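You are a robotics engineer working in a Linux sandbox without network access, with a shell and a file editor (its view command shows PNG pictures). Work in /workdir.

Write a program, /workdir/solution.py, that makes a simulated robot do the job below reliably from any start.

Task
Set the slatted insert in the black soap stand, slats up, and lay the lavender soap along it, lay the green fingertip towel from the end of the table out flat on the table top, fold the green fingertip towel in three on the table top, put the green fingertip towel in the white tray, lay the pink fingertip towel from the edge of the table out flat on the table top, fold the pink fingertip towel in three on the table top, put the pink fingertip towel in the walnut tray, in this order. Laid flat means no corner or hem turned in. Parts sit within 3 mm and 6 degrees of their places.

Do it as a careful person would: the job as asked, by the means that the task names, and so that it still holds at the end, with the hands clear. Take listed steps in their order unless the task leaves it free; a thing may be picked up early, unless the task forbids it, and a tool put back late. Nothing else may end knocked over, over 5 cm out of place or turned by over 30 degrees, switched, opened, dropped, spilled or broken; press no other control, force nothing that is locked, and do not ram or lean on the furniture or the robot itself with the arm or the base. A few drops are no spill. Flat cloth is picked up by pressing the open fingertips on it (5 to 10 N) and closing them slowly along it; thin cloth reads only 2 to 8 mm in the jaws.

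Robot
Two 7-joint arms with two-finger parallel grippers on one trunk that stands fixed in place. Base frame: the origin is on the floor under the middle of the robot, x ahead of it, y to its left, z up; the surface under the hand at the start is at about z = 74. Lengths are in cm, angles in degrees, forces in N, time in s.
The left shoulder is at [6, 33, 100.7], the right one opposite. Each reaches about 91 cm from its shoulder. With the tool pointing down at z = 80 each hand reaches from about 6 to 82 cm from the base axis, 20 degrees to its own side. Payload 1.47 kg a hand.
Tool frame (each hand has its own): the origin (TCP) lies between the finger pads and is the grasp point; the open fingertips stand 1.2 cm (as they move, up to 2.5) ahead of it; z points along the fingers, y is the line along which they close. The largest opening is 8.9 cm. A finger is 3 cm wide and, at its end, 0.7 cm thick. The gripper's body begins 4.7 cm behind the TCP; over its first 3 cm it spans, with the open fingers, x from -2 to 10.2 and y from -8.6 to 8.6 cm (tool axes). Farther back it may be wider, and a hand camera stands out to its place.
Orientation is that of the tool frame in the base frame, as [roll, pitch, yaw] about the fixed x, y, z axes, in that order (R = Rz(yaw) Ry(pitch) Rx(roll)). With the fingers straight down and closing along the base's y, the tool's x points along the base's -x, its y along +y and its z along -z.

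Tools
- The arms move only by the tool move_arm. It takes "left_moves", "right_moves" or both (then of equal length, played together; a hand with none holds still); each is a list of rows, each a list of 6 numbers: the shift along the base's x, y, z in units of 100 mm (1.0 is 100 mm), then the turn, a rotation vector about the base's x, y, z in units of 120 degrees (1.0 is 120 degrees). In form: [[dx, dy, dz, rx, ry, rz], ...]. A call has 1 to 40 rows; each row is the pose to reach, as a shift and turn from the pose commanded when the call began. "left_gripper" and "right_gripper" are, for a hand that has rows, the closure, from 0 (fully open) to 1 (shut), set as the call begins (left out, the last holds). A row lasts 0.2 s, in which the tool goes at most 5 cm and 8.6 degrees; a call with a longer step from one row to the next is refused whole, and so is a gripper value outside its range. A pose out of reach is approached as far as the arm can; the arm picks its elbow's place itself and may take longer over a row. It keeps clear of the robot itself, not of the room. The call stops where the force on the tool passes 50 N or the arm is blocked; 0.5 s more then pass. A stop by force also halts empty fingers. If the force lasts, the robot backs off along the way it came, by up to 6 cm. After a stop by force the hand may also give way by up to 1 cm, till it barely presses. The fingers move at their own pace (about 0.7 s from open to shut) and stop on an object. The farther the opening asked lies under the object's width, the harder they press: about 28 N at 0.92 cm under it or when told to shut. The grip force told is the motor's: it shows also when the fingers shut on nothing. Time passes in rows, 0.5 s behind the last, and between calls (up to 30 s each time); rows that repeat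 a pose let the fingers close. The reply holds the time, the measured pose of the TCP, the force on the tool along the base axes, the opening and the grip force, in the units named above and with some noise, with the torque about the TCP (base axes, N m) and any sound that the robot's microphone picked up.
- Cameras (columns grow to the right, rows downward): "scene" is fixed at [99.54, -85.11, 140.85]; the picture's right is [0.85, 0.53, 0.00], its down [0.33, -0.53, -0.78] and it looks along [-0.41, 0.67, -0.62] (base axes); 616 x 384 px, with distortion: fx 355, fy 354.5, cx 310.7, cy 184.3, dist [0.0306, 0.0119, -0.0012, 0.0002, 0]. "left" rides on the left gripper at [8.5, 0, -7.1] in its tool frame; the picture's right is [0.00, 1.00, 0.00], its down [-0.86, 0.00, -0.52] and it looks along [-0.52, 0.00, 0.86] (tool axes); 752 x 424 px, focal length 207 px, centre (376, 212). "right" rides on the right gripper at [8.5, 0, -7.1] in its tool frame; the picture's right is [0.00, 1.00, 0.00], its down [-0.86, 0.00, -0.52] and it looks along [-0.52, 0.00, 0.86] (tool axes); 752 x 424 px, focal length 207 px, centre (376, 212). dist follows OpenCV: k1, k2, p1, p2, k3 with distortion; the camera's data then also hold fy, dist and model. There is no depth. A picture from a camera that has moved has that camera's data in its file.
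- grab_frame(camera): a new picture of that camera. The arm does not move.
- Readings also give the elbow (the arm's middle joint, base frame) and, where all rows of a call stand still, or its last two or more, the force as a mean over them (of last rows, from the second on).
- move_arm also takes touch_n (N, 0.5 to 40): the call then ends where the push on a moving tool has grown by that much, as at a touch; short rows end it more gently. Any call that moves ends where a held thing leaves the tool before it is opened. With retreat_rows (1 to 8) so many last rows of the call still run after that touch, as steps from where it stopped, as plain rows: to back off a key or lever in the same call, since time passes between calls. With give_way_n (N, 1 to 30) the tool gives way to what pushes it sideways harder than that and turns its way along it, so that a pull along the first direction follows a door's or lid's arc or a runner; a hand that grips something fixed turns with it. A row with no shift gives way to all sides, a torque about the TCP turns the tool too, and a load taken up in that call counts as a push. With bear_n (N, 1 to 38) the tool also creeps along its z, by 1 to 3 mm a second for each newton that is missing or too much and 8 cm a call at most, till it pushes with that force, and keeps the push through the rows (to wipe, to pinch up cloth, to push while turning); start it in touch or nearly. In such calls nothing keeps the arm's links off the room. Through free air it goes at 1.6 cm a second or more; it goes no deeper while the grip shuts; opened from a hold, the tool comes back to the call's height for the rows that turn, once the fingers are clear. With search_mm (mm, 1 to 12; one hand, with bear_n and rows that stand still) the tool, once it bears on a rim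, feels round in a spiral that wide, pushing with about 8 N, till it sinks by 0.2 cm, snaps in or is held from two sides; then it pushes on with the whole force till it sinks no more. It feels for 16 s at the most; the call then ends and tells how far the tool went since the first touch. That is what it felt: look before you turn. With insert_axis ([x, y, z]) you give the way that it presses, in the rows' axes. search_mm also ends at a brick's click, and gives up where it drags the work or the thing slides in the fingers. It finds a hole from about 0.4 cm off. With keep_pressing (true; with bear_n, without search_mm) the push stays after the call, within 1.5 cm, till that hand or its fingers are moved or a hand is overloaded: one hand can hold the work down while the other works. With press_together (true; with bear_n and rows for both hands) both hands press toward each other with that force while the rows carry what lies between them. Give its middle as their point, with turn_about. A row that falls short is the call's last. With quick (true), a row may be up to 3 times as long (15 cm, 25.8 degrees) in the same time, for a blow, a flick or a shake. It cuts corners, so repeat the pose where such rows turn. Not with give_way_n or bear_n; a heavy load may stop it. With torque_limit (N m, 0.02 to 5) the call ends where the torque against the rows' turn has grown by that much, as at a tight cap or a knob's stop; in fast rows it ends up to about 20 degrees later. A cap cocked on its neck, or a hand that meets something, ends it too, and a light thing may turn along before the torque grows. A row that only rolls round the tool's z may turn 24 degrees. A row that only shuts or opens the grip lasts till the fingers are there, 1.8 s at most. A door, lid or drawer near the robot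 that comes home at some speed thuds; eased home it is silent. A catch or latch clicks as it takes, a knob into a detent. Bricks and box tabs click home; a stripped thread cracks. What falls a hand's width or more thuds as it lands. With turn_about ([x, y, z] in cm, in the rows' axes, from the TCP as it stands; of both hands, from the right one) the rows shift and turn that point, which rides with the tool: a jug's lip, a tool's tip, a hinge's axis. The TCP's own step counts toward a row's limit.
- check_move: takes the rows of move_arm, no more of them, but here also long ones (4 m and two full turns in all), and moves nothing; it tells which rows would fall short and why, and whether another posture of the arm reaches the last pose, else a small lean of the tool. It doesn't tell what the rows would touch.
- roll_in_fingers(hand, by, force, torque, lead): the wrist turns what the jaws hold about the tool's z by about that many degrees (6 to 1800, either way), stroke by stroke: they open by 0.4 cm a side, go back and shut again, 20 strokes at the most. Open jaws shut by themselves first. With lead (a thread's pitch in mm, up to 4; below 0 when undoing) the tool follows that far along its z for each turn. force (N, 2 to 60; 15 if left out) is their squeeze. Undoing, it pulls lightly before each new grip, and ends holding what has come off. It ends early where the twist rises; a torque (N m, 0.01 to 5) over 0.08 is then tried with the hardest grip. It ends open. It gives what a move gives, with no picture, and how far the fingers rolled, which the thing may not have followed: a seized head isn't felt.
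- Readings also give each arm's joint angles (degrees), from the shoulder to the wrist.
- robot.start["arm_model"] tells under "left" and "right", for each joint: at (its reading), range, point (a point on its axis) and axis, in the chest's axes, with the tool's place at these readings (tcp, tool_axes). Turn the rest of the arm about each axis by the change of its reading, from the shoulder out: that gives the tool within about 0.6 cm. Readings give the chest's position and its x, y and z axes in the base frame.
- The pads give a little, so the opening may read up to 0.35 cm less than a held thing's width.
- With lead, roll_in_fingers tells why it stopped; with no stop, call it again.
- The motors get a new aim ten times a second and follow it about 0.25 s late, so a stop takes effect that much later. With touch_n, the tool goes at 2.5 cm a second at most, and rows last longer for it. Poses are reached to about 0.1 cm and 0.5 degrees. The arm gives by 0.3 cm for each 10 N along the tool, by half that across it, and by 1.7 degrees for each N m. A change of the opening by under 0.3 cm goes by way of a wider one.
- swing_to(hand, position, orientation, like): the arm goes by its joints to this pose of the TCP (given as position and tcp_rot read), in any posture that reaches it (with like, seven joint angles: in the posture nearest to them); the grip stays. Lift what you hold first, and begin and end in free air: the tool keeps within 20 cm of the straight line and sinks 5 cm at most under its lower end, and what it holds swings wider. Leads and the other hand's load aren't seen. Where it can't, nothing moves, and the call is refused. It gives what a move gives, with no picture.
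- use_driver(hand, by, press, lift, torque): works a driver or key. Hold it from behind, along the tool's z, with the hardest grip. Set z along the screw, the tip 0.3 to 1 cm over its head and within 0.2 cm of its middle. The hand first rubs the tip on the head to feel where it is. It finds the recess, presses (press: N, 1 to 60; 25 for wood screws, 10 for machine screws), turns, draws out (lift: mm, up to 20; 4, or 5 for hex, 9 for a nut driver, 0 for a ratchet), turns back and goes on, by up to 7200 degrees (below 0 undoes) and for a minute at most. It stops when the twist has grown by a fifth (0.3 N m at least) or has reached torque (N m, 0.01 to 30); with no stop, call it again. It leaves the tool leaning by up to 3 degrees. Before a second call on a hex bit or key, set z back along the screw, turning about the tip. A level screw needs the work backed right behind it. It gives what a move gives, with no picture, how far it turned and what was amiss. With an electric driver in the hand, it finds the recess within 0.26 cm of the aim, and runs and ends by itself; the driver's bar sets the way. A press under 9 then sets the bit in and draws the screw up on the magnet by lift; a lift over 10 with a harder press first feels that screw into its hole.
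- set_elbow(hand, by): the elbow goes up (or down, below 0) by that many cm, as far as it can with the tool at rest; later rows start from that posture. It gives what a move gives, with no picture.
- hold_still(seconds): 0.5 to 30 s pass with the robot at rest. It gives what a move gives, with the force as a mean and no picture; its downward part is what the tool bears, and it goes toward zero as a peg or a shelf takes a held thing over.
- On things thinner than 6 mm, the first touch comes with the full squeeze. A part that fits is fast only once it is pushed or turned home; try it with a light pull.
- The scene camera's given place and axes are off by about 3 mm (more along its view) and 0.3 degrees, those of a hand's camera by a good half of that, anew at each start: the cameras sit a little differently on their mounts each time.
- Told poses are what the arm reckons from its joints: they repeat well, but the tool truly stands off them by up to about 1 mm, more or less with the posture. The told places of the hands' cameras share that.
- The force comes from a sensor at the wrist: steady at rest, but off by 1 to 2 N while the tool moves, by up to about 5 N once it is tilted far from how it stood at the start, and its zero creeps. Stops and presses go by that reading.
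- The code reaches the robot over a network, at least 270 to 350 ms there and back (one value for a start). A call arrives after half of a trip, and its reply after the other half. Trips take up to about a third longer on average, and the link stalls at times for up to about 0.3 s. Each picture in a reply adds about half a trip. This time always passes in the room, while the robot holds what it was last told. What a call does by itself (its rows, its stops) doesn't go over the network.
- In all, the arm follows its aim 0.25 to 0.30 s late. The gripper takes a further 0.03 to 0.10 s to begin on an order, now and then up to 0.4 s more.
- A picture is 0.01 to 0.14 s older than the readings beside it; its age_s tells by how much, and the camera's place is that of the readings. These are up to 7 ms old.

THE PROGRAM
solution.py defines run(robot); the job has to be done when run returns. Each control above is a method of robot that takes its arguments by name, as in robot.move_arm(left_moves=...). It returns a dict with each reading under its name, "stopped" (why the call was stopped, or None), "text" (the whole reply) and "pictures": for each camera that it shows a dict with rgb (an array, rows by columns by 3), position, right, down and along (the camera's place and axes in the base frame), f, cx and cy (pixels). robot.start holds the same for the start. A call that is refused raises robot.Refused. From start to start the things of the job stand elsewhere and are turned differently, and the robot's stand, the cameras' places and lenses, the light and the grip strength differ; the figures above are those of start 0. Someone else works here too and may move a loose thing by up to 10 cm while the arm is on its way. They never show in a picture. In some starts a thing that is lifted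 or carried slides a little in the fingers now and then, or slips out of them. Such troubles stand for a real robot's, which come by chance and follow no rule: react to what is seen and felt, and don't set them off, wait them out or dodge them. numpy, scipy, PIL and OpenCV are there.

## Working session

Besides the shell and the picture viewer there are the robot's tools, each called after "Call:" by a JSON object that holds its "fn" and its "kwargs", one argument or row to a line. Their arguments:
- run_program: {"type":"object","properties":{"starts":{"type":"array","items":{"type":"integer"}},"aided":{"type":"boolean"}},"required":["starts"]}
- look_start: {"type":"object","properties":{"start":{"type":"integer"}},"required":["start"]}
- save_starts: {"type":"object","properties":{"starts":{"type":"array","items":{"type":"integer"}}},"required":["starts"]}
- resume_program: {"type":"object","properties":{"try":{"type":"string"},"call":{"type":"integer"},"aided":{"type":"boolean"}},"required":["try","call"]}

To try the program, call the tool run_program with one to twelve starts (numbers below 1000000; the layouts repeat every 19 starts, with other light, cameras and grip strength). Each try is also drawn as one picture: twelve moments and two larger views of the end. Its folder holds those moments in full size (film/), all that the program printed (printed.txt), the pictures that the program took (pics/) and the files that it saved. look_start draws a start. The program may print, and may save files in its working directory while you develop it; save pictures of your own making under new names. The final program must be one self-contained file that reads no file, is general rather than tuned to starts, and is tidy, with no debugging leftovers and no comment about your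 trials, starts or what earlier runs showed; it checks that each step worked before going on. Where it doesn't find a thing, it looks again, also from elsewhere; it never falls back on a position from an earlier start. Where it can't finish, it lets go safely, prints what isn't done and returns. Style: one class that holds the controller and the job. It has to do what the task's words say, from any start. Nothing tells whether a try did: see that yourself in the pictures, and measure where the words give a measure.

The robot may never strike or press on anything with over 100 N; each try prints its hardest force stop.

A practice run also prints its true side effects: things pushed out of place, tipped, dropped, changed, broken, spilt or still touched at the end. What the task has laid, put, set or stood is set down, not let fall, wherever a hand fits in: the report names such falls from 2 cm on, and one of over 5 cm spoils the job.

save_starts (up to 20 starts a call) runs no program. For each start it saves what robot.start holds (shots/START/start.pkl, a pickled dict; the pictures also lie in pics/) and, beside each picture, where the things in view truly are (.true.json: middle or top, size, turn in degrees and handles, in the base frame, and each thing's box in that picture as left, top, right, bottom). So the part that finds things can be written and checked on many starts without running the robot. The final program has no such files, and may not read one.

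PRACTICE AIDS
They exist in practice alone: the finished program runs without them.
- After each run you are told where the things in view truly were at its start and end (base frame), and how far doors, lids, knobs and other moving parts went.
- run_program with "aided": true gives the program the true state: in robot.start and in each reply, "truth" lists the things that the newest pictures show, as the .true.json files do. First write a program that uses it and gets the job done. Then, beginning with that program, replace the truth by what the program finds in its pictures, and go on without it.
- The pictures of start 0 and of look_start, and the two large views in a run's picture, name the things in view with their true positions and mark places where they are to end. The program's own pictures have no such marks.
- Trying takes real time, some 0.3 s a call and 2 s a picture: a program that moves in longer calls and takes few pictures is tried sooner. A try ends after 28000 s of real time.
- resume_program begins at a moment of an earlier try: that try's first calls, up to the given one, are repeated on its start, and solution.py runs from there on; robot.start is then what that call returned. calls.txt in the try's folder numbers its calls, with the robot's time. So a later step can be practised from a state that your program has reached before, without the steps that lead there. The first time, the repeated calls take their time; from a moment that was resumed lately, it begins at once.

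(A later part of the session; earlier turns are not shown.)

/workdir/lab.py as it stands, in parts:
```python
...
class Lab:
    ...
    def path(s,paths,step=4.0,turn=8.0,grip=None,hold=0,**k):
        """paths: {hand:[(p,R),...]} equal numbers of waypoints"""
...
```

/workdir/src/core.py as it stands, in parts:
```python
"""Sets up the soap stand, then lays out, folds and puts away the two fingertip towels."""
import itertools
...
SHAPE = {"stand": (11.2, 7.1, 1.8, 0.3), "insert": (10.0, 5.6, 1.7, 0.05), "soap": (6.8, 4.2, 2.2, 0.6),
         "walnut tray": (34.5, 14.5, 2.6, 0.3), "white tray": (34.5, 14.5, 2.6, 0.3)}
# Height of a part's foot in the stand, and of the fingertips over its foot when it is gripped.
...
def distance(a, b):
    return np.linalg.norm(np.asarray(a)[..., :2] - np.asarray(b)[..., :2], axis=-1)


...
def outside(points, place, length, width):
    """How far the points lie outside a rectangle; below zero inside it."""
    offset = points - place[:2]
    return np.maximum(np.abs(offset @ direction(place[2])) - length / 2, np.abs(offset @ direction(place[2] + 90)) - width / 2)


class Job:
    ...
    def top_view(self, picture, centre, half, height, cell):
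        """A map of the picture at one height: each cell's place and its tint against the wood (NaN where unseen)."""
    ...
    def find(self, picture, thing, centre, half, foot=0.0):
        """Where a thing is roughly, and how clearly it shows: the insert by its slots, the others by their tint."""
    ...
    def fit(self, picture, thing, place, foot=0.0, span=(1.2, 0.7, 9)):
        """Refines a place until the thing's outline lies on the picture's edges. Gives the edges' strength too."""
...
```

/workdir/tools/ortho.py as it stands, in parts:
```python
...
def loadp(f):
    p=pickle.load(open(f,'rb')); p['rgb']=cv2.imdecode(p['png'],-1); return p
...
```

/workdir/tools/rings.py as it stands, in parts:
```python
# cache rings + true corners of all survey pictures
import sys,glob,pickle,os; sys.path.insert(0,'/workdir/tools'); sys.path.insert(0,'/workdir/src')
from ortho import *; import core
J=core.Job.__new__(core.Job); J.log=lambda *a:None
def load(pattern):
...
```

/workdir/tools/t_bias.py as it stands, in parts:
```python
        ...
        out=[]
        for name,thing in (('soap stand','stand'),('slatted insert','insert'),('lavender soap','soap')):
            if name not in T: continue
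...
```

```bash
cd /workdir; python3 - <<'EOF'
import pickle,numpy as np,glob
d=pickle.load(open('shots/0/start.pkl','rb'))
for h in ('left','right'):
    m=d['arm_model'][h]; print(h,{k:(m[k] if k=='range' else np.round(m[k][:2],2).tolist()) for k in m if k in('range','point','axis')})
for r,ns in (('011_start68',(44,282,289,329,379,386)),('011_start64',(100,231)),('011_start57',(54,72,131)),('009_start37',None)):
    fs=sorted(glob.glob(f'runs/{r}/p*.pkl')); fs=[f for f in fs if ns is None or int(f.split('/')[-1][1:4]) in ns][-6:]
    for f in fs:
        s=pickle.load(open(f,'rb'))['state']; print(f[5:22],np.round(s['left_position']),np.round(s['left_joint angles']),np.round(s['right_position']),np.round(s['right_joint angles']))
EOF
cat tools/kin.py | head -40
```

```text
left {'range': [[-175.0, 175.0], [-116.0, 118.0], [-175.0, 175.0], [-3.0, 181.0], [-175.0, 175.0], [-95.0, 178.0], [-175.0, 175.0]], 'point': [[6.0, 33.0, 0.0], [6.0, 33.0, 0.0]], 'axis': [[0.0, 0.0, -1.0], [0.59, 0.8, 0.0]]}
right {'range': [[-175.0, 175.0], [-116.0, 118.0], [-175.0, 175.0], [-3.0, 181.0], [-175.0, 175.0], [-95.0, 178.0], [-175.0, 175.0]], 'point': [[6.0, -33.0, 0.0], [6.0, -33.0, 0.0]], 'axis': [[0.0, 0.0, 1.0], [0.83, 0.56, 0.0]]}
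011_start68/p044_ [54. 26. 84.] [  6.  13.   2. 123.  -1.  45. -28.] [ 38.   9. 104.] [ 22.   4.  37. 102. -15.  68.  64.]
011_start68/p282_ [54. 26. 84.] [ -3.  13.  11. 123.  -4.  44. -26.] [ 38.   9. 104.] [ 169.  -12. -104.  102.  -25.   71.   71.]
011_start68/p289_ [ 42.  47. 101.] [-22. -18.   0. 127.   0.  71. -22.] [ 38.   9. 104.] [171. -58. -72.  97. -68. 102.  94.]
011_start68/p329_ [ 42.  47. 101.] [-37. -18.  14. 127.   4.  70. -25.] [ 38.   9. 104.] [171. -57. -73.  97. -68. 102.  95.]
011_start68/p379_ [51. 26. 79.] [-20.  17.  29. 131. -15.  35.  20.] [ 37.   9. 104.] [170. -54. -74.  97. -65.  99.  93.]
011_start68/p386_ [ 42.  47. 102.] [-35. -18.  12. 126.   4.  71. -25.] [ 38.   9. 104.] [165. -41. -82.  99. -54.  88.  88.]
011_start64/p100_ [59. 22. 84.] [ 20.  21.  -9. 111.   4.  48. -28.] [ 42.   5. 104.] [129.  28. -93. 104.  22.  68.  32.]
011_start64/p231_ [ 42.  43. 101.] [ 10. -22. -22. 129.  -8.  71.  -8.] [ 42.   5. 104.] [127.  14. -84. 104.   5.  65.  43.]
011_start57/p054_ [59. 11. 84.] [ 17.  27.   6. 102.  -4.  51. -12.] [ 42.  -6. 104.] [ 29. -13.  11. 121.  -6.  62.  42.]
011_start57/p072_ [56. 11. 79.] [ 21.  28.   4. 110.  -3.  42.  26.] [ 42.  -6. 104.] [ 32. -13.   8. 121.  -7.  62.  42.]
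011_start57/p131_ [ 42.  32. 101.] [ 10. -23.  -7. 132.  -3.  71.   4.] [ 42.  -6. 104.] [ 35. -13.   6. 121.  -8.  62.  44.]
009_start37/p067_ [ 42.  18. 101.] [ 16. -17.   6. 126.   2.  71.  21.] [ 62. -23.  85.] [ 21.  26. -13. 102.   7.  53. -85.]
009_start37/p074_ [ 42.  18. 101.] [ 16. -17.   6. 126.   2.  71.  21.] [ 62. -24.  86.] [ 21.  27. -14. 101.   7.  53. -85.]
009_start37/p081_ [ 42.  18. 101.] [ 16. -17.   6. 126.   2.  71.  21.] [ 62. -23.  85.] [ 20.  26. -12. 102.   7.  53. -85.]
009_start37/p088_ [ 42.  18. 101.] [ 16. -17.   6. 127.   2.  70.  21.] [ 62. -23.  85.] [ 21.  26. -13. 101.   8.  53. -86.]
009_start37/p095_ [ 42.  18. 101.] [ 16. -17.   6. 126.   2.  70.  21.] [ 62. -24.  85.] [ 20.  26. -12. 101.   7.  53. -85.]
009_start37/p102_ [ 42.  18. 101.] [ 16. -17.   6. 126.   2.  71.  21.] [ 62. -24.  85.] [ 21.  26. -13. 101.   7.  53. -86.]
import numpy as np, pickle
from scipy.spatial.transform import Rotation as Rot
from scipy.optimize import least_squares
import sys; sys.path.insert(0,'/workdir')
from lab import ori
S=pickle.load(open('/workdir/shots/0/start.pkl','rb'))
CH=np.array([0,0,100.71])
def rod(a,t):
    K=np.array([[0,-a[2],a[1]],[a[2],0,-a[0]],[-a[1],a[0],0]]); return np.eye(3)+np.sin(t)*K+(1-np.cos(t))*K@K
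def fk(h,q,all=False):
    m=S['arm_model'][h]; R=np.eye(3); t=np.zeros(3); pts=[]; ax=[]
    for i in range(7):
        p=np.array(m['point'][i]); a=np.array(m['axis'][i]); a/=np.linalg.norm(a)
        pts.append(R@p+t+CH); ax.append(R@a)
        Ri=rod(a,np.radians(q[i]-m['at'][i]))
        t=R@(p-Ri@p)+t; R=R@Ri
    P=R@np.array(m['tcp'])+t+CH; T=R@np.array(m['tool_axes']).T
    return (P,T,np.array(pts),np.array(ax)) if all else (P,T)
def ik(h,p,R,q0=None,it=60):
    m=S['arm_model'][h]; q=np.array(m['at'] if q0 is None else q0,float); rg=np.array(m['range'])
    for _ in range(it):
        P,T,pts,ax=fk(h,q,True)
        e=np.r_[p-P,30*Rot.from_matrix(R@T.T).as_rotvec()]
        if np.linalg.norm(e)<0.02: break
        J=np.r_[np.cross(ax,P-pts).T,30*ax.T]
        e*=min(1,8/np.linalg.norm(e))
        q=np.clip(q+np.degrees(J.T@np.linalg.solve(J@J.T+4*np.eye(6),e)),rg[:,0],rg[:,1])
    P,T=fk(h,q)
    return q,np.linalg.norm(np.r_[p-P,30*Rot.from_matrix(R@T.T).as_rotvec()])
if __name__=='__main__':
    for h in ['left','right']:
        print(h,fk(h,[26.8, 28.3, 13.4, 119.0, -11.4, 33.7, -131.7] if h=='left' else [-87.9, 43.7, 117.7, 124.5, -38.4, 81.4, -135.5]))
    for z in [76,85,100,115,125]:
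      for pitch in [-30,0,15,30,45,60,90]:
        q=None
        for r in range(45,110):
            q,e=ik('right',np.array([6+r,-33,z]),ori(0,pitch),q)
            if e>0.2: break
        print(z,pitch,r-1,end=' | ')
      print()
```

```bash
cd /workdir; grep -E "\] (plan|in stand|held|rest|close stand)" runs/011_start61/log.txt | cut -c1-150; cat > tools/t_tray.py <<'EOF'
import sys; sys.path.insert(0,'/workdir/tools')
from rings import *; from core import *
np.set_printoptions(precision=2,suppress=True)
last=None
for f in sorted(glob.glob('runs/011_start61/p*.pkl')):
    p=loadp(f); t={x['name']:x['centre'][:2] for x in p['truth'] if x['name'] in('lavender soap','slatted insert','soap stand')}
    if t!=last and len(t)==3: print(f[-14:],t); last=t
for f in ['runs/012_start57/p024_right.pkl','runs/011_start63/p108_right.pkl','runs/011_start63/p111_right.pkl','runs/011_start63/p114_right.pkl']+sorted(glob.glob('runs/011_start*/p005_right.pkl'))[:6]:
    p=loadp(f); J.bounds=p['bounds'] or (22,-98,37)
    for t in p['truth']:
        if t['name'] in('white tray','walnut tray'):
            true=np.r_[t['centre'][:2],t.get('turn',t.get('turn_deg',0))] if 0 else np.r_[t['centre'][:2],[v for k,v in t.items() if 'turn' in k or 'yaw' in k][0]]
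            c,r=J.find(p,t['name'],true,34); s,q=J.fit(p,t['name'],r); wrong=[J.fit(p,t['name'],true+d)[0] for d in ([4,0,0],[0,3,0],[-3,-5,0])]
            print(f[5:21],t['name'][:6],round(c,2),r-true,round(s,2),q-true,np.array(wrong))
EOF
python3 tools/t_tray.py
```

```text
[  19  10.2 #5] plan insert left 0 True
[  26  20.7 #7] close stand 1.23 [ 62.18  -3.61 -90.  ] [ 62.   -3.5 -90. ]
[  27  20.7 #7] in stand insert 0.55 [-0.65  0.09  0.86]
[  38  31.7 #14] held 1.01 [0.12 0.1  0.33]
[  41  35.8 #16] rest -0.009992536880798708
[  43  38.8 #18] plan insert left 0 True
[  45  40.3 #20] close stand 1.15 [ 62.17  -3.65 -90.18] [ 62.18  -3.61 -90.  ]
[  45  40.3 #20] in stand insert 1.46 [ 0.07 -0.09  0.49]
[  45  40.3 #20] plan soap right 4 True
[  48  44.5 #22] close stand 0.96 [ 62.12  -3.31 -90.  ] [ 62.17  -3.65 -90.18]
[  49  44.5 #22] in stand insert 1.22 [ 0.06 -0.15  0.18]
[  57  56.4 #29] plan soap right 6 True
[  60  58.8 #31] close stand 0.97 [ 62.12  -3.27 -89.82] [ 62.12  -3.31 -90.  ]
[  60  58.8 #31] in stand insert 1.22 [ 0.06 -0.19  0.  ]
[  63  61.9 #33] plan soap right 0 True
[  65  64.9 #35] close stand 0.99 [ 62.11  -3.28 -90.  ] [ 62.12  -3.27 -89.82]
[  65  64.9 #35] in stand insert 1.19 [ 0.06 -0.16  0.18]
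[  75  76.3 #42] held 0.91 [-0.    0.09  0.21]
[  77  79.8 #44] rest 0.4700186577781178
[  85  89.3 #49] plan soap left 0 True
[  88  93.0 #51] close stand 1.16 [ 62.18  -3.68 -90.  ] [ 62.11  -3.28 -90.  ]
[  88  93.0 #51] in stand insert 1.46 [ 0.07 -0.09  0.18]
[  99 106.2 #58] held 1.02 [ 0.04  0.14 -0.09]
[ 102 110.2 #60] rest -0.02996268449491346
[ 104 113.1 #62] plan soap left 0 True
[ 106 114.5 #64] close stand 1.29 [ 62.18  -3.62 -90.  ] [ 62.18  -3.68 -90.  ]
[ 106 114.5 #64] in stand soap 1.44 [ 0.14 -0.27  0.  ]
/p007_left.pkl {'slatted insert': [50.8, 7.8], 'lavender soap': [73.0, -6.9], 'soap stand': [62.0, -3.5]}
/p014_left.pkl {'slatted insert': [62.2, -3.4], 'lavender soap': [73.0, -6.9], 'soap stand': [62.0, -3.5]}
/p020_left.pkl {'slatted insert': [62.1, -3.7], 'lavender soap': [73.0, -6.9], 'soap stand': [62.0, -3.5]}
p031_right.pkl {'slatted insert': [62.1, -3.7], 'lavender soap': [70.8, -13.6], 'soap stand': [62.0, -3.5]}
p042_right.pkl {'slatted insert': [62.1, -3.7], 'lavender soap': [62.1, -3.5], 'soap stand': [62.0, -3.5]}
/p051_left.pkl {'slatted insert': [62.1, -3.7], 'lavender soap': [41.4, 0.2], 'soap stand': [62.0, -3.5]}
/p058_left.pkl {'slatted insert': [62.1, -3.7], 'lavender soap': [62.2, -3.7], 'soap stand': [62.0, -3.5]}
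/p064_left.pkl {'slatted insert': [62.1, -3.7], 'lavender soap': [62.2, -3.9], 'soap stand': [62.0, -3.5]}
012_start57/p024 white  0.16 [1.75 0.   2.  ] 1.31 [ 0.09  0.27 -0.25] [1.   0.79 0.45]
012_start57/p024 walnut 0.64 [ 0.25  0.5  -2.  ] 0.81 [-0.12  0.3  -0.6 ] [0.7  0.53 0.8 ]
011_start63/p108 walnut 0.74 [0.  0.5 2. ] 0.98 [-0.03  0.55  0.42] [0.74 0.73 0.6 ]
011_start63/p108 white  0.86 [-0.5  -0.25 -1.  ] 1.31 [-0.25 -0.07  0.26] [1.03 0.87 0.36]
011_start63/p111 white  0.91 [-0.25  0.   -1.  ] 1.41 [-0.22  0.11  0.03] [1.14 0.84 0.45]
011_start63/p111 walnut 0.76 [0. 0. 2.] 0.94 [0.05 0.73 0.24] [0.71 0.7  0.61]
011_start63/p114 white  0.92 [-0.25  0.25 -1.  ] 1.41 [-0.2   0.14  0.03] [1.13 0.71 0.35]
011_start57/p005 walnut 0.88 [-0.25  0.   -2.  ] 0.97 [-0.1   0.11 -0.42] [0.76 0.68 0.75]
011_start58/p005 walnut 0.91 [0. 0. 0.] 1.02 [0.02 0.3  0.18] [0.79 0.73 0.77]
011_start59/p005 walnut 0.8 [0.   0.25 0.  ] 1.02 [0.11 0.62 0.85] [0.79 0.67 0.67]
011_start59/p005 white  0.87 [0. 0. 2.] 1.43 [0.06 0.05 0.78] [1.12 0.91 0.34]
011_start60/p005 walnut 0.91 [ 0.25  0.25 -1.  ] 1.03 [0.31 0.47 0.4 ] [0.82 0.75 0.75]
011_start60/p005 white  0.85 [0.25 0.   0.  ] 1.22 [ 0.21 -0.03  0.  ] [0.95 0.87 0.36]
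011_start61/p005 walnut 0.85 [0.75 0.25 2.  ] 1.02 [0.18 0.39 0.24] [0.82 0.71 0.84]
011_start61/p005 white  0.86 [ 0.   -0.25  0.  ] 1.26 [ 0.27 -0.3  -0.18] [1.02 0.79 0.35]
011_start62/p005 walnut 0.88 [ 0.  0. -2.] 0.95 [-0.04  0.42 -0.11] [0.77 0.62 0.82]
011_start62/p005 white  0.82 [-0.25  0.   -3.  ] 1.38 [-0.13 -0.08 -0.44] [1.23 0.8  0.39]
```

```bash
cd /workdir; cat > tools/t_pink.py <<'EOF'
import sys; sys.path.insert(0,'/workdir/tools')
from rings import *; from core import *
np.set_printoptions(precision=2,suppress=True,linewidth=200)
for d in sorted(glob.glob('runs/01[01]_start*'))[::2]:
    pl,pr=loadp(d+'/p004_left.pkl'),loadp(d+'/p005_right.pkl'); q=loadp(sorted(glob.glob(d+'/p*.pkl'))[4]); J.bounds=q['bounds']; J.places=q['places']
    w=J.places['walnut tray']; xy,t=J.top_view(pr,w,20,0.6,.2); W=t[outside(xy,w,31,11)<0]; W=W[np.isfinite(W[:,0])]
    ring=J.places['pink']; xy,t=J.top_view(pl,ring.mean(0),10,2,.2); P=t[distance(xy,ring.mean(0))<6.5]; P=P[np.isfinite(P[:,0])]; P=P[P[:,2]>np.percentile(P[:,2],55)]
    f=lambda A:np.percentile(A[:,0]+A[:,2],[2,50,98])
    print(d[-2:],'walnut',np.median(W,0),W.std(0),'R',f(W),' pink',np.median(P,0),P.std(0),'R',f(P))
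EOF
python3 tools/t_pink.py
```

```text
38 walnut [ 0.03  0.2  -0.42] [0.02 0.02 0.08] R [-0.57 -0.39 -0.27]  pink [0.03 0.33 0.03] [0.03 0.01 0.11] R [-0.05  0.07  0.27]
40 walnut [ 0.05  0.18 -0.47] [0.02 0.02 0.08] R [-0.61 -0.42 -0.28]  pink [0.02 0.35 0.26] [0.02 0.01 0.07] R [0.15 0.27 0.37]
42 walnut [ 0.05  0.19 -0.45] [0.02 0.02 0.09] R [-0.66 -0.41 -0.28]  pink [0.04 0.32 0.03] [0.03 0.01 0.09] R [-0.08  0.07  0.18]
44 walnut [ 0.04  0.19 -0.42] [0.02 0.02 0.07] R [-0.54 -0.37 -0.25]  pink [0.02 0.34 0.21] [0.02 0.01 0.09] R [0.1  0.22 0.36]
46 walnut [ 0.06  0.17 -0.49] [0.02 0.02 0.07] R [-0.61 -0.42 -0.3 ]  pink [0.01 0.36 0.24] [0.02 0.01 0.05] R [0.13 0.24 0.33]
57 walnut [ 0.03  0.2  -0.44] [0.02 0.02 0.08] R [-0.62 -0.42 -0.28]  pink [0.04 0.33 0.05] [0.03 0.01 0.11] R [-0.03  0.09  0.29]
59 walnut [ 0.04  0.19 -0.46] [0.02 0.02 0.09] R [-0.65 -0.43 -0.28]  pink [0.03 0.34 0.24] [0.02 0.01 0.07] R [0.15 0.27 0.37]
61 walnut [ 0.04  0.2  -0.45] [0.01 0.02 0.08] R [-0.64 -0.41 -0.28]  pink [0.03 0.32 0.05] [0.03 0.01 0.08] R [-0.04  0.09  0.21]
63 walnut [ 0.04  0.18 -0.45] [0.02 0.02 0.08] R [-0.59 -0.41 -0.27]  pink [0.02 0.34 0.21] [0.02 0.01 0.09] R [0.1  0.22 0.35]
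65 walnut [ 0.06  0.17 -0.49] [0.02 0.02 0.09] R [-0.67 -0.44 -0.29]  pink [0.   0.36 0.28] [0.02 0.01 0.07] R [0.15 0.28 0.37]
67 walnut [ 0.02  0.22 -0.43] [0.02 0.03 0.09] R [-0.67 -0.42 -0.29]  pink [0.04 0.33 0.03] [0.03 0.01 0.1 ] R [-0.05  0.08  0.27]
```

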